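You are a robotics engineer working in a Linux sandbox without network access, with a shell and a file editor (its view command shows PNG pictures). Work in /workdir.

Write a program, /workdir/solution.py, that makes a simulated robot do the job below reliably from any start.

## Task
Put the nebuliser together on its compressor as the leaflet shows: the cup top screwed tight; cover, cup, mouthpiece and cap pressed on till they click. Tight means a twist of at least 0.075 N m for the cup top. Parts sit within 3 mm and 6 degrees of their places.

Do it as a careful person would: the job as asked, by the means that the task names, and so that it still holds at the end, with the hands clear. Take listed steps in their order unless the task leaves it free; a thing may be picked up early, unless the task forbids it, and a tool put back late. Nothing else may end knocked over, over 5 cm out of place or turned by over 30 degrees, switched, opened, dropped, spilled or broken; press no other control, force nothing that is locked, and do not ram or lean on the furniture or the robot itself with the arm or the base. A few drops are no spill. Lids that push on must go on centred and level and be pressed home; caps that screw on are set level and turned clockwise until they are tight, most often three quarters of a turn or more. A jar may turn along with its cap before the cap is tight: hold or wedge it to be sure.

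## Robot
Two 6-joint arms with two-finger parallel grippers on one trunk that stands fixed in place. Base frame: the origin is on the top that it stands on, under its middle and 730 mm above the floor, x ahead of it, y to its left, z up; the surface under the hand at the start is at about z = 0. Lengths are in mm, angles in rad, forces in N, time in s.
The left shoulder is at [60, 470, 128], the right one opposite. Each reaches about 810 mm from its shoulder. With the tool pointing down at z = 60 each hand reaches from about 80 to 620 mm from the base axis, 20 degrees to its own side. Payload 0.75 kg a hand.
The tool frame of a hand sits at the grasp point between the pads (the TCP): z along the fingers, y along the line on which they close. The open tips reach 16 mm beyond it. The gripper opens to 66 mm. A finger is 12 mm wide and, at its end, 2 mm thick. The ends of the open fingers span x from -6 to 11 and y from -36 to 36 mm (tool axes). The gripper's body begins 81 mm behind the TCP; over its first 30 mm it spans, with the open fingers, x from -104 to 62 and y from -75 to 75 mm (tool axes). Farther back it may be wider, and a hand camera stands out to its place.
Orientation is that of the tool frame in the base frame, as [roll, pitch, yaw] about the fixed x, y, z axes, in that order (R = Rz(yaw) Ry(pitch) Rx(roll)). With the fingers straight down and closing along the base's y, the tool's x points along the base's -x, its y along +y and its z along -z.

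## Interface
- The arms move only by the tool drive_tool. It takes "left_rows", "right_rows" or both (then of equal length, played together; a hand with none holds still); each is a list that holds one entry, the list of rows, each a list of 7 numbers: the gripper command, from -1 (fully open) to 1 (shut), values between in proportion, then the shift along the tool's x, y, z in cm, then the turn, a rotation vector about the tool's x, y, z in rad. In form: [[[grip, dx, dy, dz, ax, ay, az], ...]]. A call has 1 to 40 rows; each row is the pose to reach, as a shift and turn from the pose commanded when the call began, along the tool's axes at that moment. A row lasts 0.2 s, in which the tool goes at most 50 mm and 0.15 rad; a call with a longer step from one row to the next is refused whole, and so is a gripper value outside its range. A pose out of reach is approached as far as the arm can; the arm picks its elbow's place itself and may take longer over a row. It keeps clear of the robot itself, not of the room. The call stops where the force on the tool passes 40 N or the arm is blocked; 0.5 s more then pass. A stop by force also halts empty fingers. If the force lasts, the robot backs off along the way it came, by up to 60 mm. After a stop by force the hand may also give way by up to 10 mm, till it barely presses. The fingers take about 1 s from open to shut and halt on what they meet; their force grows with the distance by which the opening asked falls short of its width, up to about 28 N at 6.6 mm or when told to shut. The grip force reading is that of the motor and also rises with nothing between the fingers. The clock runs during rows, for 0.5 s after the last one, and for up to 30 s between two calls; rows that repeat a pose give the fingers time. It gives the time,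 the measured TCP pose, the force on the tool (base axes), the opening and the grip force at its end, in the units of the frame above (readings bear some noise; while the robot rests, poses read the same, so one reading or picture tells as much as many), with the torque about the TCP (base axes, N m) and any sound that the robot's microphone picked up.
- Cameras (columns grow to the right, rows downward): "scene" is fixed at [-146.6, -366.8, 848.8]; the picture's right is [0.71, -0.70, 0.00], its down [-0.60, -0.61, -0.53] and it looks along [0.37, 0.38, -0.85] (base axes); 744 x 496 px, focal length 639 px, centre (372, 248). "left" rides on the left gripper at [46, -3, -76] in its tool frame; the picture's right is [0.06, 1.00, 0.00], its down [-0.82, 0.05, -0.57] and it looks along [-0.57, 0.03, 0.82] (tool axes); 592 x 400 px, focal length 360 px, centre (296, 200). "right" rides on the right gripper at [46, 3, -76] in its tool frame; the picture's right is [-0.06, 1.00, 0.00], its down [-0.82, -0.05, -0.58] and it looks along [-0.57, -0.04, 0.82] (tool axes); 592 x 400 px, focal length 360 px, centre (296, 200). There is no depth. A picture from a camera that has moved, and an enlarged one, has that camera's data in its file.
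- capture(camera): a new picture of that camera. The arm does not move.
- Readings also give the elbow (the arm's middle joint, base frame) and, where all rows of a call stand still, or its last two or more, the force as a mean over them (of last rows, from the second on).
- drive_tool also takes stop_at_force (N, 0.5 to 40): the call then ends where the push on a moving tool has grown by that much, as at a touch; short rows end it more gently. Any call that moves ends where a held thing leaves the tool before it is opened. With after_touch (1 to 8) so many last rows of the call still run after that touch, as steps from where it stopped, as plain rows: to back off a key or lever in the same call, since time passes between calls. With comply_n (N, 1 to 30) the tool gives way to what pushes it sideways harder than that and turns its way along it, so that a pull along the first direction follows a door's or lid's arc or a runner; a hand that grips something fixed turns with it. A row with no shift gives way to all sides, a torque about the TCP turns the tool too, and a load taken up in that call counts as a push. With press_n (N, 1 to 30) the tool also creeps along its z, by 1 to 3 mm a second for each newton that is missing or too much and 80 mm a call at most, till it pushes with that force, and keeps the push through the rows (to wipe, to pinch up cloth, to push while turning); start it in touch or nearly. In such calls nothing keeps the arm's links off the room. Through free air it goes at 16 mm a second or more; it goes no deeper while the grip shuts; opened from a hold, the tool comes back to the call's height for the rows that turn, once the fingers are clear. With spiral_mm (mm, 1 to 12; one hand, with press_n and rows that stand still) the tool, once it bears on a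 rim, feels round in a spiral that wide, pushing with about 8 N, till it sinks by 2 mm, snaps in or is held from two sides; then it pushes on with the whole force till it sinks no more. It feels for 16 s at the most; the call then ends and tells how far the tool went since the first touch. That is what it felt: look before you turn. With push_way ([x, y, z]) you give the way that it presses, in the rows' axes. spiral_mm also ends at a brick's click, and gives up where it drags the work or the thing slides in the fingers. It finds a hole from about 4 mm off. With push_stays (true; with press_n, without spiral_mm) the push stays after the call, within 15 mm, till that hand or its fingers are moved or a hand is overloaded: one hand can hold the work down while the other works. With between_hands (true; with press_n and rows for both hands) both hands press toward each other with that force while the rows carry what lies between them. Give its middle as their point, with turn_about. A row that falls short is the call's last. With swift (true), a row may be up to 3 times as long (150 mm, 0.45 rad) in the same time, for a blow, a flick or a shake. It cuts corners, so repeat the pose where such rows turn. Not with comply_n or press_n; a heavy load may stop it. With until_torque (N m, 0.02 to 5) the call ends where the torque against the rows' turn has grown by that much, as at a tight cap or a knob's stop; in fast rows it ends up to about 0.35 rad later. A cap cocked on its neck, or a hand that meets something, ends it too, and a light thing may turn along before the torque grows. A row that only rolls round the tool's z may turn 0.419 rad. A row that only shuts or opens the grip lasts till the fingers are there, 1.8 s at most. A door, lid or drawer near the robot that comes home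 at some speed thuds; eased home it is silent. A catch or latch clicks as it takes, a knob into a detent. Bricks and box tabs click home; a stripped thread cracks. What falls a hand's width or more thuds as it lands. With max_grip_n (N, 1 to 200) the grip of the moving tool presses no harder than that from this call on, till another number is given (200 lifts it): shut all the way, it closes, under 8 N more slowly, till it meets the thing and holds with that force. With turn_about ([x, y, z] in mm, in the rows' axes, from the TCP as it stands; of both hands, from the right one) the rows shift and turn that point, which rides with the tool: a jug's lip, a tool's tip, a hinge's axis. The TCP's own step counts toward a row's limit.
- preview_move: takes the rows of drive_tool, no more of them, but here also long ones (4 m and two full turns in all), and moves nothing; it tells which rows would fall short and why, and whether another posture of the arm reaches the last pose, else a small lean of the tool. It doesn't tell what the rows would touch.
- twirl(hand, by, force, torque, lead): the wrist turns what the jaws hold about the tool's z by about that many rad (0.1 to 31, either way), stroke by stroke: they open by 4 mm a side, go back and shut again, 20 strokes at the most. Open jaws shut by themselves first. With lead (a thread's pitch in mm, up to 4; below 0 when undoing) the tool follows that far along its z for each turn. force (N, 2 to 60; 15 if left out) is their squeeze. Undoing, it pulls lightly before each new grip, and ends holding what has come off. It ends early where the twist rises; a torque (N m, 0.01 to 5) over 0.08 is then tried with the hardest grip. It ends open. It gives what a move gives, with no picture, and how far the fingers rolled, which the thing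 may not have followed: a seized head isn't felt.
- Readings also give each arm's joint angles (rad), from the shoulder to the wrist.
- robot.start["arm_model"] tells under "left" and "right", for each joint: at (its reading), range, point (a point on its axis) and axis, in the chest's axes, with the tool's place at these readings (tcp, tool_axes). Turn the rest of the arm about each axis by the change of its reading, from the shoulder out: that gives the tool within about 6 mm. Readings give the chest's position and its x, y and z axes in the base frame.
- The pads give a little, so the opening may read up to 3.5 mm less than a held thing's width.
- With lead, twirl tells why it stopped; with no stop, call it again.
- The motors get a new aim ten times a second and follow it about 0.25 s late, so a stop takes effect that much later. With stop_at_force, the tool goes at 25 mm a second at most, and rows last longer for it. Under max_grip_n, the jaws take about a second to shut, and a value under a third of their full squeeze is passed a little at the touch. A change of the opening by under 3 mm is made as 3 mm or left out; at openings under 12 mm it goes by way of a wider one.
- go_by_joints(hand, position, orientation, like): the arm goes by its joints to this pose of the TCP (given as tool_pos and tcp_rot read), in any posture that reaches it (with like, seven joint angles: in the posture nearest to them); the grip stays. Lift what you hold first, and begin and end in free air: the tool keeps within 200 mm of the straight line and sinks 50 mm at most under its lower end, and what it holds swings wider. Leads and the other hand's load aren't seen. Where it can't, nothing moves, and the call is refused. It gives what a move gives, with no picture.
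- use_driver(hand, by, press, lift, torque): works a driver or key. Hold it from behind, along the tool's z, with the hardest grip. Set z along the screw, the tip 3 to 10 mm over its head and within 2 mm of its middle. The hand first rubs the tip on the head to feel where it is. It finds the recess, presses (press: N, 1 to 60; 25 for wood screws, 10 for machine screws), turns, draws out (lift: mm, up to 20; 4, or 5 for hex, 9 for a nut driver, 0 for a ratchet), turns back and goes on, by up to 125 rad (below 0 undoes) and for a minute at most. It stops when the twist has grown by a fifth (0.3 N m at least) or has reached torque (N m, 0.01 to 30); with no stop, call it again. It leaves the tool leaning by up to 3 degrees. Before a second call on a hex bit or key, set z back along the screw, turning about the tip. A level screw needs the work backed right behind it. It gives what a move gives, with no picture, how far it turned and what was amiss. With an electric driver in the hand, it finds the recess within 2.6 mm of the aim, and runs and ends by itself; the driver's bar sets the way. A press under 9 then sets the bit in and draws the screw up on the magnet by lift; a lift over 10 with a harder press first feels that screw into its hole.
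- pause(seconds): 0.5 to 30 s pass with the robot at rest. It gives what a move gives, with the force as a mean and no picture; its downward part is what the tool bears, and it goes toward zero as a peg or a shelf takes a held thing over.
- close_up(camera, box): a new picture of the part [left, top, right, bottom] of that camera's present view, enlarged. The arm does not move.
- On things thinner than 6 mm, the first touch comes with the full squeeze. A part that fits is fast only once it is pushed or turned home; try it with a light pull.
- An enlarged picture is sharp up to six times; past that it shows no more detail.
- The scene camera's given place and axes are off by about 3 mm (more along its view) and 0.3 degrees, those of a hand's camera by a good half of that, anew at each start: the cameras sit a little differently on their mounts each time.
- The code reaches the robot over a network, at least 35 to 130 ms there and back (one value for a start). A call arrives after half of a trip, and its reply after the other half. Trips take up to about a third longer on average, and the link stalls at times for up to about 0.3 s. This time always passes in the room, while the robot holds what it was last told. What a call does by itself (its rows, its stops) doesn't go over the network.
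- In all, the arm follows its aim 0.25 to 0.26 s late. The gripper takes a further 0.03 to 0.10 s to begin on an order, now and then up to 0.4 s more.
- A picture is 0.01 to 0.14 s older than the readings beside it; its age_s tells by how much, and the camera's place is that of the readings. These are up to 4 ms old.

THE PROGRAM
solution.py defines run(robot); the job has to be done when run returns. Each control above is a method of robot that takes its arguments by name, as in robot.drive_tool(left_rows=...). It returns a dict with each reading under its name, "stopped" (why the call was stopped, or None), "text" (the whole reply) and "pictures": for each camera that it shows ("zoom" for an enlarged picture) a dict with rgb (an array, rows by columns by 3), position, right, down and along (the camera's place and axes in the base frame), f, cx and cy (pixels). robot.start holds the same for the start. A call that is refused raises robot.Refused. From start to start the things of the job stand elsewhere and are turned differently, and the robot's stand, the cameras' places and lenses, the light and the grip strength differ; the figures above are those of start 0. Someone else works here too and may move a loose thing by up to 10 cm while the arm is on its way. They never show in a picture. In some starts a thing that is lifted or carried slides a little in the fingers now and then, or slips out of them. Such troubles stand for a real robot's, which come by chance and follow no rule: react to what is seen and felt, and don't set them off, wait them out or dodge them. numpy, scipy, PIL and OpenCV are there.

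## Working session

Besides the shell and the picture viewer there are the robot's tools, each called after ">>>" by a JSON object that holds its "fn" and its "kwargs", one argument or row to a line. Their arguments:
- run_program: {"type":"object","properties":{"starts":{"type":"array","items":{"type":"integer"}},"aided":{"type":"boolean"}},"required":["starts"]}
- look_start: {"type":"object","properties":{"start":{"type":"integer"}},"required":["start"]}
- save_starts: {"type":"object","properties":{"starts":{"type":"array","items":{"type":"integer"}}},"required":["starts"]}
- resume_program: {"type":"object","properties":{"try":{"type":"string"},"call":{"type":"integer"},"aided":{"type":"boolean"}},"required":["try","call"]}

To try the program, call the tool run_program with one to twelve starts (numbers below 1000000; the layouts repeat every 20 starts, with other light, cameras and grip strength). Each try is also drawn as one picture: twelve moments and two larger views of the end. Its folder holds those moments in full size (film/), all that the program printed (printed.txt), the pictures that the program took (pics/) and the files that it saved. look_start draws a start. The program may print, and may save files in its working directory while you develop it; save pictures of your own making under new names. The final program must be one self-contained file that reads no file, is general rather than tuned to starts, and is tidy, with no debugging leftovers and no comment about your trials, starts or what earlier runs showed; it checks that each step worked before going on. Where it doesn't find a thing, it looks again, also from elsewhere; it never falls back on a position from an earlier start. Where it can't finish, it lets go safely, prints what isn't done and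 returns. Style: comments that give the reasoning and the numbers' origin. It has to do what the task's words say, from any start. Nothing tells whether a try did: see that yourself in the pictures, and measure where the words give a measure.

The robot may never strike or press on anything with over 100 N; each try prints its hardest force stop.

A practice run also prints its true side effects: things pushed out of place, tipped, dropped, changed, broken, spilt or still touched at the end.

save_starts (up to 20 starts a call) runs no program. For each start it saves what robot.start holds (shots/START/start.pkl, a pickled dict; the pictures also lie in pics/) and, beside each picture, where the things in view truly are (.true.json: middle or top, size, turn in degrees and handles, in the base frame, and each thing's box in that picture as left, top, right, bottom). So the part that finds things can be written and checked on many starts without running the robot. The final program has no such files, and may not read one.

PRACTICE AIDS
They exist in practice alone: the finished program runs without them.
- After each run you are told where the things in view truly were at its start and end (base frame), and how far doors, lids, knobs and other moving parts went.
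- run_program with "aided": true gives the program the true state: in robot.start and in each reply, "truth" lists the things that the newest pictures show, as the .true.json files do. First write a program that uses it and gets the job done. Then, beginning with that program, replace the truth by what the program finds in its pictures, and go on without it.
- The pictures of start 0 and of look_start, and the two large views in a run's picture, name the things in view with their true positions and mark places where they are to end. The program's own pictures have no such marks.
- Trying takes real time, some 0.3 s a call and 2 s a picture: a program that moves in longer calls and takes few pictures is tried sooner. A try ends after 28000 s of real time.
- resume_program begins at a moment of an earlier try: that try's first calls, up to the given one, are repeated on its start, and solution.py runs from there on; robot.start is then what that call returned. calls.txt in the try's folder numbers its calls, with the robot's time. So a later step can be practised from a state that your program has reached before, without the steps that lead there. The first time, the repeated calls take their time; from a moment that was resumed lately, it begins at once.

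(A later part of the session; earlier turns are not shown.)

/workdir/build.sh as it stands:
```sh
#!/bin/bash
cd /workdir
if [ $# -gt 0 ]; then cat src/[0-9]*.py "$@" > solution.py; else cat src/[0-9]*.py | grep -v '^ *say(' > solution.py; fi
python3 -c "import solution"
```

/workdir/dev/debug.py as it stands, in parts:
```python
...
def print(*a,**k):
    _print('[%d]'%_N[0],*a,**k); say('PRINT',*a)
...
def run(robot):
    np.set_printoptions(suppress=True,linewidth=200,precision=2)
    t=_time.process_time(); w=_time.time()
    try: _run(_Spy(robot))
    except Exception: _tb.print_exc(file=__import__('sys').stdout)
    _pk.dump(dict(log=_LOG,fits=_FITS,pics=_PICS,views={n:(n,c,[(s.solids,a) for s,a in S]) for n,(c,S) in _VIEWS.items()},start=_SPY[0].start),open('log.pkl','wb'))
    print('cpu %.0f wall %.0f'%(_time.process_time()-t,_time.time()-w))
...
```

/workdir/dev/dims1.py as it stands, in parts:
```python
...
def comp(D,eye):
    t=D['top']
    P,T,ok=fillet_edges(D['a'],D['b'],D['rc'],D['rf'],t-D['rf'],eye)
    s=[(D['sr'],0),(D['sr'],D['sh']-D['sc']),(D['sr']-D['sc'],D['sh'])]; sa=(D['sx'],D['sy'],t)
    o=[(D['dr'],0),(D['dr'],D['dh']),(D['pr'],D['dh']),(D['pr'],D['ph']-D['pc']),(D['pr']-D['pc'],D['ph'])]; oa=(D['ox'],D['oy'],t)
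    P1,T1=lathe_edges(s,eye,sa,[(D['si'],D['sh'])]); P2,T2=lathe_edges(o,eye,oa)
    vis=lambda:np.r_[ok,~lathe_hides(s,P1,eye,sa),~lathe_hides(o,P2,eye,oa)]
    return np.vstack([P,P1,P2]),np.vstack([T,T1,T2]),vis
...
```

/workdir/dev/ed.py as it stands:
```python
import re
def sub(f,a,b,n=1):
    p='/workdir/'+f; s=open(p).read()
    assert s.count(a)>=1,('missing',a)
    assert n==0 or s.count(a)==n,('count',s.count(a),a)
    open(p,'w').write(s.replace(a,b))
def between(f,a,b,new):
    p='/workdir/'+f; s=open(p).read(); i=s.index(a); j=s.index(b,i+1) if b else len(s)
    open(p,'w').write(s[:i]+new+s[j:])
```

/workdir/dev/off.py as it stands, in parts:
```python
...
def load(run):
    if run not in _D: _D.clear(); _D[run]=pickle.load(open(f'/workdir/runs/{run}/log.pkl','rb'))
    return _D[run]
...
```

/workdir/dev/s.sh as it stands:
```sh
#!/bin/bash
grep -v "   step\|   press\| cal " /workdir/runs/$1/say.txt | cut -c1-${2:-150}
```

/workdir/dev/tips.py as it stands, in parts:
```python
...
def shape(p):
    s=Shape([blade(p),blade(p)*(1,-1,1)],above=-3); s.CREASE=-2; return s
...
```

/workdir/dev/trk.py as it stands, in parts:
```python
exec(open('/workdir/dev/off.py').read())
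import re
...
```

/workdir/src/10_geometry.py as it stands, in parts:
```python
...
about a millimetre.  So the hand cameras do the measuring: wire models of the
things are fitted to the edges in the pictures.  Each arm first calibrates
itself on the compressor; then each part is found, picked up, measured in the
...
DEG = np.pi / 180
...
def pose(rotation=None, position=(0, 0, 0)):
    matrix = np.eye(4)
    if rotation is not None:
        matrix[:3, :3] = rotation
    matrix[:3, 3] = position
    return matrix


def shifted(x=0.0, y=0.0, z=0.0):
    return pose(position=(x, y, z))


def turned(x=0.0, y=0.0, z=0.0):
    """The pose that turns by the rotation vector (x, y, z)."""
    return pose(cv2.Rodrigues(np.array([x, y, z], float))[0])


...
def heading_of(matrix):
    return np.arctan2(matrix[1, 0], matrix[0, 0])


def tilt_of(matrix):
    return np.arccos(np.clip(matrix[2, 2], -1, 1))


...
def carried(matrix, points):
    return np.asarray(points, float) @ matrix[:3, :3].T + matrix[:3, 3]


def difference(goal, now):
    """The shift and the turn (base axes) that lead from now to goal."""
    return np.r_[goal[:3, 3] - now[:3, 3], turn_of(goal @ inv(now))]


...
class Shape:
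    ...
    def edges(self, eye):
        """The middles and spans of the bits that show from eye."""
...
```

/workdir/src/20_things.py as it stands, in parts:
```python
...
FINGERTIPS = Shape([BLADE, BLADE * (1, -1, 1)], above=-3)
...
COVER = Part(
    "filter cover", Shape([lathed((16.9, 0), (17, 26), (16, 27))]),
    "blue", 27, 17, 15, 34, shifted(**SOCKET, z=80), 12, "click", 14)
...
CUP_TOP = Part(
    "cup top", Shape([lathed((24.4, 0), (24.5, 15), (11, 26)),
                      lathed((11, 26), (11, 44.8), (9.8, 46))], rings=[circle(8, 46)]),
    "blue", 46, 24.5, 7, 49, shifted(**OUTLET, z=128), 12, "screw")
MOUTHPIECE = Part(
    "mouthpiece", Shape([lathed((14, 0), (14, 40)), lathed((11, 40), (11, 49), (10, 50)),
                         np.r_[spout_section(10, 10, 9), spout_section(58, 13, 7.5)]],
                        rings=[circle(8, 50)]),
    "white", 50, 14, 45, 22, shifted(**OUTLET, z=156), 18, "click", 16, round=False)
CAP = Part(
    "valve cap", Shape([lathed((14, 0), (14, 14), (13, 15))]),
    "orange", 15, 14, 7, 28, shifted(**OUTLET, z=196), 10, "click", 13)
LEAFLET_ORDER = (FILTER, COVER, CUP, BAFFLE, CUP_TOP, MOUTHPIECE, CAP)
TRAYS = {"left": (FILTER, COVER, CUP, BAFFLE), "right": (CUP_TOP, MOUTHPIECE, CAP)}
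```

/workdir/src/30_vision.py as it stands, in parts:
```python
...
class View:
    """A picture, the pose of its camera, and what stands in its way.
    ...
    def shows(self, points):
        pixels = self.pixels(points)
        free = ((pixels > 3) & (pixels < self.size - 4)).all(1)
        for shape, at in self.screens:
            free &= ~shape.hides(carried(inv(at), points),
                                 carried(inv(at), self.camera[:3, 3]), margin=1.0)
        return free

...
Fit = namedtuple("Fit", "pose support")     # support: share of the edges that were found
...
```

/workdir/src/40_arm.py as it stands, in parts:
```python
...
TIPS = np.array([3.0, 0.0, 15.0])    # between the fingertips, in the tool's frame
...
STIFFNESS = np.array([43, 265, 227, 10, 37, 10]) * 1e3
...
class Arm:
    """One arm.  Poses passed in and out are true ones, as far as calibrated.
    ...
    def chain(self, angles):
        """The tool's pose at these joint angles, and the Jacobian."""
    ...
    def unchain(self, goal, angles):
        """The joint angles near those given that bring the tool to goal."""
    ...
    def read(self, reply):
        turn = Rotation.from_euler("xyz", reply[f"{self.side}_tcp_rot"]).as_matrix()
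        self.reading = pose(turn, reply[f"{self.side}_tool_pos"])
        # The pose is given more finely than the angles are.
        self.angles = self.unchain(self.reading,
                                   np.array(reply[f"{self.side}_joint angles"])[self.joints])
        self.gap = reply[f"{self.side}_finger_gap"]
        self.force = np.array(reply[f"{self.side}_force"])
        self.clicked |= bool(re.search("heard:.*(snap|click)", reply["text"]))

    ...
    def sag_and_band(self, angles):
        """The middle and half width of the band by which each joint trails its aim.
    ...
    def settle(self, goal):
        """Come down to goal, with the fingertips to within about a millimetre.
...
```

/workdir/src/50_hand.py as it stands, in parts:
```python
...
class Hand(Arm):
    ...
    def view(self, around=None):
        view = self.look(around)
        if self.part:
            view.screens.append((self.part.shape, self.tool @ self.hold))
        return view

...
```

>>> {"fn": "run_program", "kwargs": {
  "starts": [30,34,25]
}}

```text
start 30: the program ran to its end; ended at 43 s after 18 calls; force stops 0; side effects: none; picture: runs/020_start30/film.png
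truly, at the start (base frame, mm): nebuliser compressor middle [369.0, -68.0, 49.0], turned -75.0 degrees; air filter middle [310.0, 165.0, 15.0], turned -80.0 degrees; baffle middle [393.0, 268.0, 29.0], turned -80.0 degrees; filter cover middle [299.0, 249.0, 18.0], turned -80.0 degrees; nebuliser cup middle [406.0, 189.0, 32.0], turned -80.0 degrees; cup top middle [389.0, -288.0, 27.0], turned -100.0 degrees; mouthpiece middle [335.0, -363.0, 29.0], turned -100.0 degrees; valve cap middle [288.0, -261.0, 12.0], turned -96.0 degrees; filter tray middle [354.0, 216.0, 7.0], turned -80.0 degrees; mouthpiece tray middle [335.0, -319.0, 7.0], turned -100.0 degrees; nebuliser leaflet middle [603.0, -153.0, 133.0], turned -93.0 degrees
truly, at the end (base frame, mm): nebuliser compressor middle [369.0, -68.0, 49.0], turned -75.0 degrees; air filter middle [310.0, 165.0, 15.0], turned -80.0 degrees; baffle middle [393.0, 268.0, 29.0], turned -80.0 degrees; filter cover middle [299.0, 249.0, 18.0], turned -80.0 degrees; nebuliser cup middle [406.0, 189.0, 32.0], turned -80.0 degrees; cup top middle [389.0, -288.0, 27.0], turned -100.0 degrees; mouthpiece middle [335.0, -363.0, 29.0], turned -100.0 degrees; valve cap middle [288.0, -261.0, 12.0], turned -96.0 degrees; filter tray middle [354.0, 216.0, 7.0], turned -80.0 degrees; mouthpiece tray middle [335.0, -319.0, 7.0], turned -100.0 degrees; nebuliser leaflet middle [603.0, -153.0, 133.0], turned -93.0 degrees
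Traceback (most recent call last):
  File "solution.py", line 1409, in run
    try: _run(_Spy(robot))
         ~~~~^^^^^^^^^^^^^
  File "solution.py", line 1357, in run
    Job(robot).run()
    ~~~~~~~~~~~~~~^^
  File "solution.py", line 1347, in run
    left_over = list(dropwhile(self.step, LEAFLET_ORDER))
  File "solution.py", line 1332, in step
    self.put_on(part)
    ~~~~~~~~~~~^^^^^^
  File "solution.py", line 1307, in put_on
    self.bring(part)
    ~~~~~~~~~~^^^^^^
  File "solution.py", line 1290, in bring
    hand.pick(part)
    ~~~~~~~~~^^^^^^
  File "solution.py", line 1059, in pick
    picking, placing = self.approach(part)
                       ~~~~~~~~~~~~~^^^^^^
  File "solution.py", line 1037, in approach
    picking, placing = self.plan(part)
                       ~~~~~~~~~^^^^^^
  File "solution.py", line 1001, in plan
    if not self.usable(part, seat, placing):
           ~~~~~~~~~~~^^^^^^^^^^^^^^^^^^^^^
  File "solution.py", line 990, in usable
    high = shifted(z=self.safe_height(part.grip_height) - carried(low, TIPS)[2]) @ low
                     ~~~~~~~~~~~~~~~~^^^^^^^^^^^^^^^^^^
  File "solution.py", line 865, in safe_height
    return max([SPIGOT, *tops]) + (hanging.grip_height if hanging else 0) + 22
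                                   ^^^^^^^^^^^^^^^^^^^
AttributeError: 'int' object has no attribute 'grip_height'
[18] cpu 20 wall 46

start 34: the program ran to its end; ended at 42 s after 18 calls; force stops 0; side effects: none; picture: runs/020_start34/film.png
truly, at the start (base frame, mm): nebuliser compressor middle [304.0, -12.0, 49.0], turned 114.0 degrees; air filter middle [238.0, 166.0, 15.0], turned -88.0 degrees; baffle middle [336.0, 255.0, 29.0], turned -88.0 degrees; filter cover middle [240.0, 250.0, 18.0], turned -88.0 degrees; nebuliser cup middle [336.0, 175.0, 32.0], turned -88.0 degrees; cup top middle [346.0, -227.0, 27.0], turned -87.0 degrees; mouthpiece middle [310.0, -313.0, 29.0], turned -87.0 degrees; valve cap middle [241.0, -223.0, 12.0], turned -83.0 degrees; mouthpiece tray middle [300.0, -269.0, 7.0], turned -87.0 degrees; filter tray middle [289.0, 209.0, 7.0], turned -88.0 degrees; nebuliser leaflet middle [542.0, 20.0, 133.0], turned -95.0 degrees
truly, at the end (base frame, mm): nebuliser compressor middle [304.0, -12.0, 49.0], turned 114.0 degrees; air filter middle [238.0, 166.0, 15.0], turned -88.0 degrees; baffle middle [336.0, 255.0, 29.0], turned -88.0 degrees; filter cover middle [240.0, 250.0, 18.0], turned -88.0 degrees; nebuliser cup middle [336.0, 175.0, 32.0], turned -88.0 degrees; cup top middle [346.0, -227.0, 27.0], turned -87.0 degrees; mouthpiece middle [310.0, -313.0, 29.0], turned -87.0 degrees; valve cap middle [241.0, -223.0, 12.0], turned -83.0 degrees; filter tray middle [289.0, 209.0, 7.0], turned -88.0 degrees; mouthpiece tray middle [300.0, -269.0, 7.0], turned -87.0 degrees; nebuliser leaflet middle [542.0, 20.0, 133.0], turned -95.0 degrees
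Traceback (most recent call last):
  File "solution.py", line 1409, in run
    try: _run(_Spy(robot))
         ~~~~^^^^^^^^^^^^^
  File "solution.py", line 1357, in run
    Job(robot).run()
    ~~~~~~~~~~~~~~^^
  File "solution.py", line 1347, in run
    left_over = list(dropwhile(self.step, LEAFLET_ORDER))
  File "solution.py", line 1332, in step
    self.put_on(part)
    ~~~~~~~~~~~^^^^^^
  File "solution.py", line 1307, in put_on
    self.bring(part)
    ~~~~~~~~~~^^^^^^
  File "solution.py", line 1290, in bring
    hand.pick(part)
    ~~~~~~~~~^^^^^^
  File "solution.py", line 1059, in pick
    picking, placing = self.approach(part)
                       ~~~~~~~~~~~~~^^^^^^
  File "solution.py", line 1037, in approach
    picking, placing = self.plan(part)
                       ~~~~~~~~~^^^^^^
  File "solution.py", line 1001, in plan
    if not self.usable(part, seat, placing):
           ~~~~~~~~~~~^^^^^^^^^^^^^^^^^^^^^
  File "solution.py", line 990, in usable
    high = shifted(z=self.safe_height(part.grip_height) - carried(low, TIPS)[2]) @ low
                     ~~~~~~~~~~~~~~~~^^^^^^^^^^^^^^^^^^
  File "solution.py", line 865, in safe_height
    return max([SPIGOT, *tops]) + (hanging.grip_height if hanging else 0) + 22
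                                   ^^^^^^^^^^^^^^^^^^^
AttributeError: 'int' object has no attribute 'grip_height'
[18] cpu 16 wall 41

start 25: the program ran to its end; ended at 43 s after 18 calls; force stops 0; side effects: none; picture: runs/020_start25/film.png
truly, at the start (base frame, mm): nebuliser compressor middle [182.0, -8.0, 49.0], turned 91.0 degrees; air filter middle [149.0, 166.0, 15.0], turned -96.0 degrees; baffle middle [257.0, 242.0, 29.0], turned -96.0 degrees; filter cover middle [161.0, 249.0, 18.0], turned -96.0 degrees; nebuliser cup middle [247.0, 162.0, 32.0], turned -96.0 degrees; cup top middle [204.0, -216.0, 27.0], turned -106.0 degrees; mouthpiece middle [142.0, -285.0, 29.0], turned -106.0 degrees; valve cap middle [106.0, -178.0, 12.0], turned -102.0 degrees; nebuliser leaflet middle [472.0, 6.0, 133.0], turned -93.0 degrees; filter tray middle [204.0, 203.0, 7.0], turned -96.0 degrees; mouthpiece tray middle [147.0, -241.0, 7.0], turned -106.0 degrees
truly, at the end (base frame, mm): nebuliser compressor middle [182.0, -8.0, 49.0], turned 91.0 degrees; air filter middle [149.0, 166.0, 15.0], turned -96.0 degrees; baffle middle [257.0, 242.0, 29.0], turned -96.0 degrees; filter cover middle [161.0, 249.0, 18.0], turned -96.0 degrees; nebuliser cup middle [247.0, 162.0, 32.0], turned -96.0 degrees; cup top middle [204.0, -216.0, 27.0], turned -106.0 degrees; mouthpiece middle [142.0, -285.0, 29.0], turned -106.0 degrees; valve cap middle [106.0, -178.0, 12.0], turned -102.0 degrees; filter tray middle [204.0, 203.0, 7.0], turned -96.0 degrees; mouthpiece tray middle [147.0, -241.0, 7.0], turned -106.0 degrees; nebuliser leaflet middle [472.0, 6.0, 133.0], turned -93.0 degrees
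Traceback (most recent call last):
  File "solution.py", line 1409, in run
    try: _run(_Spy(robot))
         ~~~~^^^^^^^^^^^^^
  File "solution.py", line 1357, in run
    Job(robot).run()
    ~~~~~~~~~~~~~~^^
  File "solution.py", line 1347, in run
    left_over = list(dropwhile(self.step, LEAFLET_ORDER))
  File "solution.py", line 1332, in step
    self.put_on(part)
    ~~~~~~~~~~~^^^^^^
  File "solution.py", line 1307, in put_on
    self.bring(part)
    ~~~~~~~~~~^^^^^^
  File "solution.py", line 1290, in bring
    hand.pick(part)
    ~~~~~~~~~^^^^^^
  File "solution.py", line 1059, in pick
    picking, placing = self.approach(part)
                       ~~~~~~~~~~~~~^^^^^^
  File "solution.py", line 1037, in approach
    picking, placing = self.plan(part)
                       ~~~~~~~~~^^^^^^
  File "solution.py", line 1001, in plan
    if not self.usable(part, seat, placing):
           ~~~~~~~~~~~^^^^^^^^^^^^^^^^^^^^^
  File "solution.py", line 990, in usable
    high = shifted(z=self.safe_height(part.grip_height) - carried(low, TIPS)[2]) @ low
                     ~~~~~~~~~~~~~~~~^^^^^^^^^^^^^^^^^^
  File "solution.py", line 865, in safe_height
    return max([SPIGOT, *tops]) + (hanging.grip_height if hanging else 0) + 22
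                                   ^^^^^^^^^^^^^^^^^^^
AttributeError: 'int' object has no attribute 'grip_height'
[18] cpu 16 wall 42
```

```bash
cd /workdir && sed -i 's/self.safe_height(part.grip_height)/self.safe_height(part)/' src/50_hand.py && cat > dev/mock.py <<'E'
"""Kinematic mock with perfect vision: smoke test of the code paths. usage: mock.py layouts [option ...]"""
exec(open('/workdir/dev/off.py').read())
import json,traceback
OPT=sys.argv[2:]; W=None
def say(*a):
    if 'v' in OPT and not a[0].startswith(' ') or a[0] in OPT: print('  ',W.n,*[np.round(x,1) if isinstance(x,(np.ndarray,float)) else x for x in a])
class Refused(Exception): pass
class Mock:
    Refused=Refused
    def __init__(s,k):
        global W; W=s; s.n=0
        s.rng=np.random.default_rng(k); T={}
        for f in glob.glob(f'/workdir/shots/{k%20}/**/*.true.json',recursive=True):
            J=json.load(open(f))
            for t in (J if isinstance(J,list) else J.get('things',J)): T[t['name'].replace('nebuliser ','')]=t
        s.start=pickle.load(open(f'/workdir/shots/{k%20}/start.pkl','rb'))
        T.setdefault('valve cap',dict(centre=[245,-232],yaw=0))
        P=lambda n,z:shifted(*T[n]['centre'][:2],z)@turned(z=T[n]['yaw']*DEG)
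        s.comp=P('compressor',0)@turned(z=(k>=20)*s.rng.uniform(-3,3))
        s.at={p:P(p.name,4) for p in LEAFLET_ORDER}; s.at[MOUTHPIECE]=s.at[MOUTHPIECE]@shifted(y=22)
        s.A={d:Arm(s,d) for d in TRAYS}; s.done=set(); s.turn=0; s.slips=[p for p in LEAFLET_ORDER if 'slip' in OPT]
        for a in s.A.values(): a.cmd=a.reading; a.q=a.angles.copy(); a.c=a.q.copy(); a.held=None; a.f=0; a.out=a.reading
    def reply(s,text='',stopped=None,**k):
        s.n+=1; r=dict(text=text,stopped=stopped,**k)
        if s.n>3000: raise RuntimeError('endless')
        for d,a in s.A.items():
            q=np.zeros(7); q[a.joints]=a.q
            r.update({d+'_tool_pos':a.out[:3,3],d+'_tcp_rot':Rotation.from_matrix(a.out[:3,:3]).as_euler('xyz'),d+'_joint angles':q,d+'_finger_gap':a.gap,d+'_force':[0,0,a.f]})
        return r
    def go_by_joints(s,hand,position,orientation,like):
        a=s.A[hand]; a.out=a.cmd=pose(Rotation.from_euler('xyz',orientation).as_matrix(),position); a.c=a.q=a.unchain(a.cmd,np.array(like)[a.joints]); return s.reply()
    def capture(s,camera): return s.reply(pictures={camera:s.start['pictures'][camera]})
    def close_up(s,camera,box):
        assert 0<=box[0]<box[2]<=592 and 0<=box[1]<box[3]<=400,box
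        return s.reply(pictures={'zoom':s.start['pictures'][camera]})
    def drive_tool(s,left_rows=None,right_rows=None,until_torque=None,max_grip_n=None):
        a=s.A['left' if left_rows else 'right']; rows=(left_rows or right_rows)[0]; c0=a.cmd; text=''
        assert 1<=len(rows)<=40
        for r in rows:
            c=c0@shifted(*np.array(r[1:4])*10)@turned(*r[4:]); d=difference(c,a.cmd)
            assert norm(d[:3])<50 and norm(d[3:])<.15 and abs(r[0])<=1,('row',d)
            a.cmd=c; a.c=a.unchain(c,a.c); sag,band=a.sag_and_band(a.q); a.q=np.clip(a.q,a.c-sag-band,a.c-sag+band)
            if (a.c<a.limits[0]).any() or (a.c>a.limits[1]).any() or a.c[4]<.15: print('   LIMIT',s.n,a.side,a.c)
            t=a.chain(a.q)[0]; tips=carried(t,TIPS); want=33*(1-r[0]); deep=0; hit=None
            if a.held and want>a.width: 
                p=a.held; a.held=None
                if hasattr(s,'settle'): s.settle(p)
            if not a.held and want<1:
                for p,at in s.at.items():
                    l=carried(inv(at),tips)
                    if norm(l[:2])<16 and -2<l[2]<p.height: 
                        a.held,a.rel=p,inv(t)@at; a.width=p.grip_width if tilt_of(at)<.3 else 2*norm(p.shape.bits[abs(p.shape.bits[:,0,2]-l[2])<4,0,:2],axis=1).clip(0,p.radius).max()
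            a.gap=a.width-1.5 if a.held else want
            for p in LEAFLET_ORDER:
                seat=s.comp@p.seat; o=(inv(seat)@(t@a.rel if a.held is p else s.at[p]))[:3,3]
                if norm(o[:2])<4:
                    e=-o[2] if a.held is p else seat[2,3]+p.height-tips[2] if abs(a.gap-p.press_gap)<.1 and norm(tips[:2]-seat[:2,3])<9 else 0
                    if e>deep: deep,hit=e,p
            if a.held and not hit: deep=max(0,4-carried(t@a.rel,a.held.shape.bits[:,0])[:,2].min())
            a.out=shifted(z=deep)@t; a.f=deep*.5
            if a.held and norm((inv(s.comp@a.held.seat)@s.at[a.held])[:3,3])>(1 if until_torque else -1): s.at[a.held]=a.out@a.rel
            if hit and hit.fit=='click' and hit not in s.done and a.f>(12 if hit in(COVER,CAP) else 22): s.done.add(hit); text='heard: snap'
            if a.held is CUP_TOP and (until_torque or CUP_TOP in s.done):
                s.turn-=d[5]
                if s.turn>9.4:
                    s.done.add(CUP_TOP)
                    if until_torque: a.cmd=a.out; a.stuck=a.out; return s.reply(stopped='torque')
                    a.out=a.stuck
            if a.held in s.slips and tips[2]>100:
                s.slips.remove(a.held); s.drop(a.held); a.held=None; a.gap=0; a.cmd=a.out; return s.reply(stopped='the held thing left the tool')
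        return s.reply(text)
    def drop(s,p): s.at[p]=shifted(*s.at[p][:2,3]+s.rng.normal(0,10,2),4)@turned(z=heading_of(s.at[p]))
def _vinit(s,picture,camera,screens=()): s.camera,s.screens,s.f,s.centre,s.size=camera,list(screens),picture['f'],np.array([296,200.]),np.array([592,400])
View.__init__=_vinit; View.directions=lambda s,b:None
def scan(view,field,shape,guess,poses): return np.zeros(len(poses))
def seen(view,shape,at,least=25): return len(view.edges(shape,at)[0])>least
def fit(views,shape,guess,reach,expected,slack):
    if shape is FINGERTIPS: return Fit(guess,.9)
    p=next((p for p in LEAFLET_ORDER if p.shape is shape),None); at=W.at[p] if p else W.comp
    if p and p.round: at=at@turned(z=heading_of(inv(at)@guess))
    ok=seen(views[0],shape,at) and norm(difference(at,guess)[:3])<12
    return Fit(at,.9) if ok else Fit(guess,.1)
def find_compressor(view,shape,expected=None): return Fit(W.comp,.9) if expected is not None or view.shows(carried(W.comp,[(-45,0,80),(40,0,80)])).all() else None
def find_part(view,part,around,reach,*a,**k): return Fit(W.at[part],.9) if seen(view,part.shape,W.at[part],30) and norm(W.at[part][:2,3]-around[:2])<reach+20 else None
if 'extra' in OPT: exec(open('/workdir/dev/mock_extra.py').read())
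for k in eval(sys.argv[1]):
    t=time.time(); print('layout',k)
    try: run(Mock(k))
    except Exception: traceback.print_exc(file=sys.stdout)
    print('   calls',W.n,'%.0fs'%(time.time()-t))
E
time python3 dev/mock.py "[10,14,5]" plan stroke
```

```text
layout 10
   23 plan air filter -50.7 -58.5 16.0
   83 plan filter cover -42.8 -58.5 16.0
   136 plan cup -69.1 -61.0 40.0
With the cup: the cup is on its seat, but not fast
With the cup: the cup is on its seat, but not fast
With the cup: the cup is on its seat, but not fast
With the cup: the cup is on its seat, but not fast
With the cup: the cup is on its seat, but not fast
Not done: cup, baffle, cup top, mouthpiece, valve cap
   calls 314 8s
layout 14
   18 plan air filter -59.7 -63.9 16.0
   74 plan filter cover -50.7 -63.9 16.0
   121 plan cup -46.9 -62.9 12.0
   196 plan baffle -37.9 -62.9 12.0
   242 plan cup top 40.3 65.3 12.0
   296 stroke 5.2 0.0 47.5 [-0.8 -1.8  7.4] [-0.1  0.  -0. ] [0.  0.  0.8]
   312 stroke 5.2 0.0 47.5 [ 1.6 -3.1  7.9] [-0.1 -0.   0. ] [0. 0. 0.]
With the cup top: the cup top sits 3.4 mm and 1 degrees off
   334 stroke 5.2 0.0 47.5 [-1.   1.4  5.9] [ 0.   0.1 -2. ] [0. 0. 0.]
With the cup top: the cup top sits 7.7 mm and 2 degrees off
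   356 stroke 5.2 0.0 47.5 [-1.   1.4  5.9] [-0.  0. -0.] [0. 0. 0.]
With the cup top: the cup top is not to be seen on its seat
   381 plan cup top 65.9 65.3 12.0
Traceback (most recent call last):
  File "/workdir/dev/mock.py", line 88, in <module>
    try: run(Mock(k))
         ~~~^^^^^^^^^
  File "<string>", line 1357, in run
  File "<string>", line 1347, in run
  File "<string>", line 1332, in step
  File "<string>", line 1307, in put_on
  File "<string>", line 1290, in bring
  File "<string>", line 1061, in pick
  File "<string>", line 666, in grip
  File "<string>", line 654, in drive
  File "/workdir/dev/mock.py", line 68, in drive_tool
    a.out=a.stuck
          ^^^^^^^
AttributeError: 'Arm' object has no attribute 'stuck'
   calls 389 10s
layout 5
   18 plan air filter -73.7 -77.3 12.0
   74 plan filter cover -65.5 -77.3 12.0
   121 plan cup -58.7 -74.5 12.0
With the cup: the cup is on its seat, but not fast
With the cup: the cup is on its seat, but not fast
With the cup: the cup is on its seat, but not fast
With the cup: the cup is on its seat, but not fast
With the cup: the cup is on its seat, but not fast
Not done: cup, baffle, cup top, mouthpiece, valve cap
   calls 301 6s
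real	0m25.168s
user	0m29.594s
sys	0m0.503s
```

```bash
cd /workdir && python3 - <<'E'
import sys; sys.path.insert(0,'/workdir/dev')
from ed import *
f='dev/mock.py'
sub(f,"a.out=shifted(z=deep)@t; a.f=deep*.5","J=a.chain(a.q)[1][2]; a.f=deep/(J*J/STIFFNESS).sum(); a.out=a.chain(a.q+a.f*J/STIFFNESS)[0]")
sub(f,"if a.held and norm((inv(s.comp@a.held.seat)@s.at[a.held])[:3,3])>(1 if until_torque else -1): s.at[a.held]=a.out@a.rel","""if a.held and a.held not in s.on: s.at[a.held]=a.out@a.rel
            if hit: s.on.add(hit); s.at[hit]=s.comp@hit.seat
            a.hit=hit""")
sub(f,"s.done=set();","s.done=set(); s.on=set();")
sub(f,"a.held=None; a.f=0;","a.held=a.hit=None; a.f=0;")
sub(f,"if norm(o[:2])<4:","if norm(o[:2])<4 or a.hit is p:")
sub(f,"and norm(tips[:2]-seat[:2,3])<9 else","and (norm(tips[:2]-seat[:2,3])<9 or a.hit is p) else")
sub(f,"a.out=a.stuck","a.out=getattr(a,'stuck',a.out)")
E
time python3 dev/mock.py "range(20)" 2>&1 | paste -s | sed 's/layout/\nlayout/g' | cut -c1-250
```

```text
layout 0	The nebuliser is put together.	   calls 425 14s	
layout 1	The nebuliser is put together.	   calls 432 17s	
layout 2	The nebuliser is put together.	   calls 423 19s	
layout 3	The nebuliser is put together.	   calls 448 12s	
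layout 4	The nebuliser is put together.	   calls 416 14s	
layout 5	The nebuliser is put together.	   calls 430 17s	
layout 6	The nebuliser is put together.	   calls 452 18s	
layout 7	The nebuliser is put together.	   calls 444 22s	
layout 8	The nebuliser is put together.	   calls 422 19s	
layout 9	The nebuliser is put together.	   calls 422 19s	
layout 10	The nebuliser is put together.	   calls 453 20s	
layout 11	The nebuliser is put together.	   calls 424 17s	
layout 12	The nebuliser is put together.	   calls 427 18s	
layout 13	The nebuliser is put together.	   calls 419 18s	
layout 14	With the mouthpiece: the compressor is no longer where it was	The nebuliser is put together.	   calls 513 23s	
layout 15	The nebuliser is put together.	   calls 423 19s	
layout 16	The nebuliser is put together.	   calls 426 15s	
layout 17	The nebuliser is put together.	   calls 440 23s	
layout 18	The nebuliser is put together.	   calls 431 19s	
layout 19	The nebuliser is put together.	   calls 439 22s
real	6m5.425s
user	7m8.166s
sys	0m3.121s
```

```bash
cd /workdir && ./build.sh dev/debug.py
```

```text
(no output)
```

>>> {"fn": "run_program", "kwargs": {
  "starts": [30,34,25],
  "aided": true
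}}

```text
start 30: the program ran to its end; ended at 816 s after 482 calls; force stops 0; side effects: none; picture: runs/021_start30/film.png
truly, at the start (base frame, mm): nebuliser compressor middle [369.0, -68.0, 49.0], turned -75.0 degrees; air filter middle [310.0, 165.0, 15.0], turned -80.0 degrees; baffle middle [393.0, 268.0, 29.0], turned -80.0 degrees; filter cover middle [299.0, 249.0, 18.0], turned -80.0 degrees; nebuliser cup middle [406.0, 189.0, 32.0], turned -80.0 degrees; cup top middle [389.0, -288.0, 27.0], turned -100.0 degrees; mouthpiece middle [335.0, -363.0, 29.0], turned -100.0 degrees; valve cap middle [288.0, -261.0, 12.0], turned -96.0 degrees; filter tray middle [354.0, 216.0, 7.0], turned -80.0 degrees; mouthpiece tray middle [335.0, -319.0, 7.0], turned -100.0 degrees; nebuliser leaflet middle [603.0, -153.0, 133.0], turned -93.0 degrees
truly, at the end (base frame, mm): nebuliser compressor middle [369.0, -70.0, 49.0], turned -76.0 degrees; baffle middle [378.0, -109.0, 134.0], turned -79.0 degrees; filter cover middle [363.0, -25.0, 94.0], turned -98.0 degrees; nebuliser cup middle [378.0, -108.0, 112.0], turned -76.0 degrees; cup top middle [378.0, -108.0, 151.0], turned 98.0 degrees; mouthpiece middle [357.0, -114.0, 181.0], turned -76.0 degrees; valve cap middle [378.0, -108.0, 204.0], turned -89.0 degrees; mouthpiece tray middle [335.0, -319.0, 7.0], turned -100.0 degrees; filter tray middle [353.0, 216.0, 7.0], turned -79.0 degrees; nebuliser leaflet middle [603.0, -153.0, 133.0], turned -93.0 degrees
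[482] The nebuliser is put together.
[482] cpu 246 wall 900

start 34: the program ran to its end; ended at 725 s after 499 calls; force stops 3, the hardest at 41 N; side effects: none; picture: runs/021_start34/film.png
truly, at the start (base frame, mm): nebuliser compressor middle [304.0, -12.0, 49.0], turned 114.0 degrees; air filter middle [238.0, 166.0, 15.0], turned -88.0 degrees; baffle middle [336.0, 255.0, 29.0], turned -88.0 degrees; filter cover middle [240.0, 250.0, 18.0], turned -88.0 degrees; nebuliser cup middle [336.0, 175.0, 32.0], turned -88.0 degrees; cup top middle [346.0, -227.0, 27.0], turned -87.0 degrees; mouthpiece middle [310.0, -313.0, 29.0], turned -87.0 degrees; valve cap middle [241.0, -223.0, 12.0], turned -83.0 degrees; mouthpiece tray middle [300.0, -269.0, 7.0], turned -87.0 degrees; filter tray middle [289.0, 209.0, 7.0], turned -88.0 degrees; nebuliser leaflet middle [542.0, 20.0, 133.0], turned -95.0 degrees
truly, at the end (base frame, mm): nebuliser compressor middle [303.0, -10.0, 49.0], turned 114.0 degrees; filter cover middle [317.0, -53.0, 94.0], turned -101.0 degrees; nebuliser cup middle [286.0, 26.0, 112.0], turned -104.0 degrees; cup top middle [286.0, 26.0, 151.0], turned 119.0 degrees; mouthpiece middle [304.0, 35.0, 188.0], turned 119.0 degrees; valve cap middle [243.0, -222.0, 12.0], turned -82.0 degrees; mouthpiece tray middle [302.0, -267.0, 7.0], turned -87.0 degrees; filter tray middle [289.0, 210.0, 7.0], turned -88.0 degrees
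[385] With the mouthpiece: the mouthpiece is on its seat, but not fast
[412] With the mouthpiece: the mouthpiece is on its seat, but not fast
[441] With the mouthpiece: the mouthpiece is on its seat, but not fast
[466] With the mouthpiece: the mouthpiece is on its seat, but not fast
[497] With the mouthpiece: the mouthpiece is on its seat, but not fast
[499] Not done: mouthpiece, valve cap
[499] cpu 116 wall 756

start 25: the program ran to its end; ended at 1096 s after 363 calls; force stops 0; side effects: none; picture: runs/021_start25/film.png
truly, at the start (base frame, mm): nebuliser compressor middle [182.0, -8.0, 49.0], turned 91.0 degrees; air filter middle [149.0, 166.0, 15.0], turned -96.0 degrees; baffle middle [257.0, 242.0, 29.0], turned -96.0 degrees; filter cover middle [161.0, 249.0, 18.0], turned -96.0 degrees; nebuliser cup middle [247.0, 162.0, 32.0], turned -96.0 degrees; cup top middle [204.0, -216.0, 27.0], turned -106.0 degrees; mouthpiece middle [142.0, -285.0, 29.0], turned -106.0 degrees; valve cap middle [106.0, -178.0, 12.0], turned -102.0 degrees; nebuliser leaflet middle [472.0, 6.0, 133.0], turned -93.0 degrees; filter tray middle [204.0, 203.0, 7.0], turned -96.0 degrees; mouthpiece tray middle [147.0, -241.0, 7.0], turned -106.0 degrees
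truly, at the end (base frame, mm): nebuliser compressor middle [184.0, -9.0, 49.0], turned 89.0 degrees; baffle middle [184.0, 30.0, 134.0], turned -124.0 degrees; filter cover middle [178.0, -54.0, 94.0], turned -109.0 degrees; nebuliser cup middle [184.0, 31.0, 112.0], turned -117.0 degrees; cup top middle [184.0, 31.0, 151.0], turned 89.0 degrees; mouthpiece middle [142.0, -285.0, 29.0], turned -106.0 degrees; valve cap middle [106.0, -178.0, 12.0], turned -102.0 degrees; mouthpiece tray middle [147.0, -241.0, 7.0], turned -106.0 degrees; filter tray middle [204.0, 203.0, 7.0], turned -96.0 degrees; nebuliser leaflet middle [472.0, 6.0, 133.0], turned -93.0 degrees
[306] With the cup top: the compressor is no longer where it was
[320] With the cup top: the views of the compressor do not agree
[334] With the cup top: the views of the compressor do not agree
[348] With the cup top: the views of the compressor do not agree
[362] With the cup top: the views of the compressor do not agree
[363] Not done: cup top, mouthpiece, valve cap
[363] cpu 651 wall 1343
```

```bash
cd /workdir && sed -n '/DONE cup top/,$p' runs/021_start34/say.txt | cut -c1-140 | head -75; echo; sed -n '/plan cup top/,$p' runs/021_start25/say.txt | grep -v "   step" | cut -c1-140 | head -32
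```

```text
[317] DONE cup top
[318] plan mouthpiece -125.67 75.53 20.0
[323] spot mouthpiece [ 331.46 -309.65    3.33] -85.94 0.86
[328] at grasp 0.94 [0.   0.84 0.14]
[330] gap 20.7
[337] track 0.57 [-0.11 -0.05 -0.04] 31
[339] hold 0.86 [-0.58  0.49  0.66  0.57  0.26  0.41] grip point [ 3.04 -0.55 13.84] 20.7
[341]    step [-0.33 -1.4  25.31] 0.41 [10.  20.7  7.5]
[342]    step [-0.22 -0.16 23.48] 0.15 [10.1 20.6  7.3]
[343]    step [-0.15 -0.24 23.08] 0.2 [ 6.7 13.8  4.1]
[344]    step [-0.25  0.   20.88] 0.12 [ 9.4 19.2  7.7]
[345]    step [-0.08  0.13 18.18] 0.12 [ 9.7 19.6  8.2]
[346]    step [ 0.26 -0.33 18.18] 0.2 [ 8.1 16.1  7.2]
[347]    step [ 1.13  0.38 14.7 ] 0.18 [ 9.3 20.4  6.7]
[348]    step [ 1.23  0.79 13.42] 0.24 [ 9.5 21.6  8.4]
[349]    step [ 1.16  0.75 13.02] 0.4 [ 9.5 18.6  9.4]
[350]    step [ 1.02  0.62 12.73] 0.63 [ 8.6 19.2  9.9]
[351]    step [ 0.96  0.52 12.6 ] 0.65 [ 5.5 13.5  6.3]
[351] lowered 12.6
[352]    press [ 0.   0.  -0.1] [ 4.6 11.6  9. ]
[353]    press [-0.4  -1.1  -1.52] [4.  9.5 9.5]
[354]    press [-0.7  -2.09 -4.11] [2.5 6.3 8.4]
[355]    press [-0.48 -1.88 -7.81] [ 3.1  7.9 15.1]
[356] end [-1.57  2.94  4.75] False
[363] track 0.85 [-0.91  1.01 -0.48] 402
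[364] inspect mouthpiece 0.82 [ 0.85 -0.01  8.52] [-2.51 -2.96  2.27]
[373]    press [ 0.01  1.1  -0.24] [ 1.7 -3.   0.7]
[374]    press [-0.19  0.8  -1.84] [ 1.9 -4.1  3. ]
[375]    press [-1.01  1.01 -4.34] [-2.   3.4  1.2]
[376]    press [-0.7   1.01 -4.84] [ 5.7 -9.5 14.9]
[377]    press [ 0.71  1.81 -6.97] [-0.4  0.6  7.7]
[378]    press [ 0.9   1.53 -7.62] [ 4.8 -7.9 17. ]
[379]    press [ 1.    1.43 -7.82] [ 4.7 -4.9 19.2]
[380]    press [ 1.    1.43 -7.82] [ 0.4  0.6 19. ]
[381]    press [ 0.8   1.44 -8.11] [ 4.7 -5.6 27.2]
[382]    press [ 0.5   1.44 -8.41] [ 4.3 -2.6 29.2]
[383]    press [ 0.49  1.54 -8.5 ] [ 2.3  2.  30.2]
[384]    !! drive_tool ['stopped in row 1 (left hand): the force on the tool passed its limit at 40 N (the readings are from after the stop)
[385] PRINT With the mouthpiece: the mouthpiece is on its seat, but not fast
[388] track 0.8 [-0.81  1.22 -0.66] 442
[389] inspect mouthpiece 0.65 [0.21 0.41 7.07] [-5.97 -4.2   2.98]
[399]    press [-0.01 -0.   -2.53] [  6.  -10.8   3. ]
[400]    press [-0.3   1.39 -3.37] [  7.1 -13.6   6.3]
[401]    press [-0.62  1.1  -5.85] [  7.6 -12.3   9.8]
[402]    press [-0.61  1.12 -6.01] [  6.5 -11.9  12.6]
[403]    press [-0.61  1.22 -6.01] [-1.9  4.4  2.8]
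[404]    press [-0.51  1.03 -6.18] [ 3.9 -7.5 17.9]
[405]    press [-0.31  0.94 -6.27] [ 3.7 -4.7 18.4]
[406]    press [-0.32  0.94 -6.27] [ 0.1  0.2 17.2]
[407]    press [-0.12  0.94 -6.46] [ 2.4 -2.6 25.5]
[408]    press [-0.12  1.04 -6.56] [ 0.9 -1.6 26.8]
[409]    press [-0.02  0.94 -6.56] [-2.1  5.  26.5]
[410]    press [ 0.08  0.84 -6.76] [ 1.  -1.3 35.7]
[412] PRINT With the mouthpiece: the mouthpiece is on its seat, but not fast
[414] track 0.82 [-0.82  1.01 -0.53] 438
[415] inspect mouthpiece 0.83 [ 0.88 -0.48  6.54] [-7.18 -3.06  4.26]
[428]    press [-0.19  0.31  0.  ] [  9.3 -17.2   9. ]
[429]    press [-0.5   1.11  0.1 ] [ 0.6 -1.7  2.2]
[430]    press [-0.89  1.21  0.  ] [  6.8 -12.4  12.6]
[431]    press [-0.71  1.01  0.01] [ 5.8 -9.4 14.7]
[432]    press [-0.51  0.81 -0.07] [ 0.1  0.3 11.9]
[433]    press [-0.41  0.72 -0.16] [ 4.6 -8.4 21.3]
[434]    press [-0.41  0.72 -0.16] [-1.1  0.3 17.9]
[435]    press [-0.41  0.72 -0.16] [-3.6  7.1 16.9]
[436]    press [-0.31  0.43 -0.24] [ 2.6 -4.4 25.3]
[437]    press [-0.3   0.63 -0.24] [-3.   5.8 22.8]
[438]    press [-0.43  0.52 -0.24] [ 1.8 -2.2 32.1]
[439]    press [-0.31  0.53 -0.34] [ 2.1 -3.  34.7]
[441] PRINT With the mouthpiece: the mouthpiece is on its seat, but not fast
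[443] track 0.81 [-0.93  1.15 -0.58] 415
[444] inspect mouthpiece 0.81 [ 0.81 -0.53  5.93] [-7.23 -1.3   4.49]
[454]    press [-0.31  0.41 -1.69] [  8.6 -15.4   7.2]
[455]    press [-0.61  0.71 -1.6 ] [-1.1  2.6 -1.6]
[456]    press [-0.51  0.7  -1.71] [  6.4 -11.4  10.9]
[457]    press [-0.62  0.62 -1.77] [  5.8 -12.9  14.9]

[232] plan cup top 59.69 75.68 12.0
[235] spot cup top [ 206.16 -219.38    2.61] 0.92 0.95
[241] at grasp 0.96 [-0.3   0.19 -0.04]
[243] gap 46.9
[248] track 0.86 [0.1  0.29 0.09] 137
[250] hold 0.83 [ 1.02 -0.16  0.04 -0.08  0.06 -0.17] grip point [ 3.25 -0.05 14.81] 46.9
[261] lowered 3.9
[261] end [ 0.79 -0.08  3.9 ] False
[267] track 0.86 [0.39 0.08 0.1 ] 214
[268] inspect cup top 0.96 [ 0.93 -0.41  4.05] [0.08 0.07 0.73]
[281] stroke 5.24 0.0 46.9 [ 1.69  0.42 10.85] [ 1.39 -0.35 -2.58] [ 3.9 15.7  2.3]
[298]    !! drive_tool ['stopped in row 14 (right hand): the torque grew by the amount asked; the commanded pose is now the measured one']
[299] twist 0.0
[299] stroke 5.24 0.0 46.9 [-0.9  -0.7   7.73] [ 4.49 -1.28 -1.47] [ -3.1 -13.1  -0.5]
[306] track 0.33 [ 0.16 -0.21 -0.09] 216
[306] PRINT With the cup top: the compressor is no longer where it was
[310] cal 0.62 [5.4  4.24]
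[312] cal 0.75 [6.84 5.44 5.17]
[314] cal 0.67 [ 7.38  9.01 13.54  2.75]
[316] cal 0.67 [ 6.29  9.73 11.65  7.02 16.23]
[318] cal 0.62 [ 6.72  6.34  8.47  6.53 14.22  5.72]
[320] cal 0.6 [ 5.95  6.67  9.75  7.15 16.4   6.71  4.35]
[320] errors [ 0.2   0.15 -3.21 -1.55  1.63  4.35  1.89 -0.24  2.84] [-1.2   0.92 -1.15] [187.96  -5.88   0.  ] 90.22
[320] PRINT With the cup top: the views of the compressor do not agree
[324] cal 0.62 [6.03 3.51]
[326] cal 0.74 [5.58 5.07 4.97]
[328] cal 0.62 [ 7.    5.91 11.98  1.61]
[330] cal 0.67 [ 5.28  7.91  9.6   8.97 14.39]
[332] cal 0.61 [ 6.61  6.64  7.04  6.48 13.12  4.27]
[334] cal None [ 6.61  6.64  7.04  6.48 13.12  4.27]
[334] errors [ 0.12  0.17 -3.04 -1.58  1.5   4.38  1.71 -0.23  2.66] [-0.44  0.65 -0.64] [188.32  -5.79   0.  ] 90.16
[334] PRINT With the cup top: the views of the compressor do not agree
```

```bash
cd /workdir && ls runs/021_start25/o03[0-2]* runs/021_start34/o03[3-9]* | xargs -n1 basename | tr '\n' ' '; cat mont.py
```

```text
o0306_comp.jpg o0308_comp.jpg o0310_comp.jpg o0312_comp.jpg o0314_comp.jpg o0316_comp.jpg o0318_comp.jpg o0320_comp.jpg o0322_comp.jpg o0324_comp.jpg o0326_comp.jpg o0328_comp.jpg o0337_comp.jpg o0339_mouthpiece.jpg o0363_comp.jpg o0364_mouthpiece.jpg o0388_comp.jpg o0389_mouthpiece.jpg import sys
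from PIL import Image, ImageDraw
def mont(files,out,cols=2,w=744):
    ims=[Image.open(f).convert('RGB') for f in files]
    h=int(w*2/3)+4
    W=Image.new('RGB',(w*cols,h*((len(ims)+cols-1)//cols)))
    for i,(im,f) in enumerate(zip(ims,files)):
        s=min(w/im.width,h/im.height)
        im=im.resize((int(im.width*s),int(im.height*s)),Image.LANCZOS)
        ImageDraw.Draw(im).text((3,3),f.split('/')[-1],fill=(255,255,0))
        W.paste(im,((i%cols)*w,(i//cols)*h))
    W.save(out)
if __name__=='__main__':
    mont(sys.argv[4:],sys.argv[1],int(sys.argv[2]),int(sys.argv[3]))
```

```bash
cd /workdir && python3 mont.py pics/m.png 3 600 runs/021_start25/o03{06,12,16}_comp.jpg runs/021_start34/o0337_comp.jpg runs/021_start34/o03{64,89}_mouthpiece.jpg; python3 - <<'E'
import pickle
for run,a,b in(('021_start25',230,310),('021_start34',100,499)):
    D=pickle.load(open(f'/workdir/runs/{run}/log.pkl','rb')); last={}
    for n,(name,kw,r) in enumerate(D['log'],1):
        for t in r.get('truth') or []:
            if t['name'] in('nebuliser compressor','mouthpiece'):
                v=(t['centre'],t['yaw'],t['tilt'])
                if last.get(t['name'])!=v and a<=n<=b: print(run,n,t['name'],v)
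                last[t['name']]=v
E
```

```text
021_start25 278 nebuliser compressor ([182.0, -8.0, 50.0], 91.0, 1)
021_start25 280 nebuliser compressor ([182.0, -8.0, 49.0], 91.0, 0)
021_start25 296 nebuliser compressor ([182.0, -8.0, 50.0], 91.0, 1)
021_start25 297 nebuliser compressor ([182.0, -9.0, 50.0], 91.0, 1)
021_start25 298 nebuliser compressor ([184.0, -9.0, 49.0], 89.0, 0)
021_start34 290 nebuliser compressor ([303.0, -11.0, 49.0], 115.0, 0)
021_start34 291 nebuliser compressor ([303.0, -10.0, 49.0], 114.0, 0)
021_start34 331 mouthpiece ([314.0, -310.0, 55.0], -87.0, 1)
021_start34 332 mouthpiece ([317.0, -306.0, 222.0], -87.0, 2)
021_start34 333 mouthpiece ([309.0, -186.0, 222.0], -6.0, 17)
021_start34 334 mouthpiece ([311.0, 14.0, 223.0], 104.0, 3)
021_start34 335 mouthpiece ([310.0, 34.0, 224.0], 114.0, 0)
021_start34 336 mouthpiece ([309.0, 33.0, 223.0], 114.0, 0)
021_start34 338 mouthpiece ([307.0, 32.0, 214.0], 114.0, 1)
021_start34 340 mouthpiece ([308.0, 34.0, 210.0], 114.0, 1)
021_start34 341 mouthpiece ([309.0, 33.0, 207.0], 114.0, 0)
021_start34 342 mouthpiece ([308.0, 32.0, 205.0], 113.0, 0)
021_start34 343 mouthpiece ([308.0, 32.0, 204.0], 114.0, 0)
021_start34 344 mouthpiece ([308.0, 32.0, 202.0], 114.0, 0)
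021_start34 345 mouthpiece ([308.0, 32.0, 199.0], 114.0, 0)
021_start34 346 mouthpiece ([308.0, 33.0, 199.0], 114.0, 0)
021_start34 347 mouthpiece ([307.0, 34.0, 196.0], 114.0, 2)
021_start34 348 mouthpiece ([306.0, 34.0, 195.0], 115.0, 2)
021_start34 349 mouthpiece ([306.0, 34.0, 195.0], 114.0, 2)
021_start34 350 mouthpiece ([306.0, 34.0, 194.0], 114.0, 2)
021_start34 353 mouthpiece ([306.0, 33.0, 193.0], 115.0, 4)
021_start34 354 mouthpiece ([306.0, 33.0, 191.0], 116.0, 6)
021_start34 355 mouthpiece ([306.0, 34.0, 188.0], 116.0, 7)
021_start34 356 mouthpiece ([305.0, 34.0, 188.0], 117.0, 7)
021_start34 357 mouthpiece ([306.0, 34.0, 188.0], 117.0, 6)
021_start34 358 mouthpiece ([305.0, 35.0, 190.0], 117.0, 4)
021_start34 374 mouthpiece ([305.0, 34.0, 190.0], 117.0, 5)
021_start34 375 mouthpiece ([304.0, 33.0, 191.0], 117.0, 8)
021_start34 376 mouthpiece ([304.0, 33.0, 191.0], 118.0, 9)
021_start34 384 mouthpiece ([304.0, 34.0, 190.0], 119.0, 9)
021_start34 405 mouthpiece ([304.0, 34.0, 190.0], 120.0, 9)
021_start34 406 mouthpiece ([304.0, 34.0, 190.0], 119.0, 9)
021_start34 407 mouthpiece ([304.0, 34.0, 190.0], 120.0, 9)
021_start34 411 mouthpiece ([304.0, 35.0, 190.0], 119.0, 8)
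021_start34 426 mouthpiece ([303.0, 34.0, 190.0], 119.0, 8)
021_start34 428 mouthpiece ([303.0, 35.0, 190.0], 119.0, 8)
021_start34 439 mouthpiece ([303.0, 35.0, 189.0], 119.0, 8)
021_start34 455 mouthpiece ([303.0, 36.0, 189.0], 119.0, 8)
021_start34 456 mouthpiece ([303.0, 35.0, 189.0], 119.0, 8)
021_start34 463 mouthpiece ([303.0, 35.0, 189.0], 119.0, 7)
021_start34 466 mouthpiece ([304.0, 35.0, 189.0], 119.0, 7)
021_start34 491 mouthpiece ([304.0, 35.0, 188.0], 119.0, 7)
```

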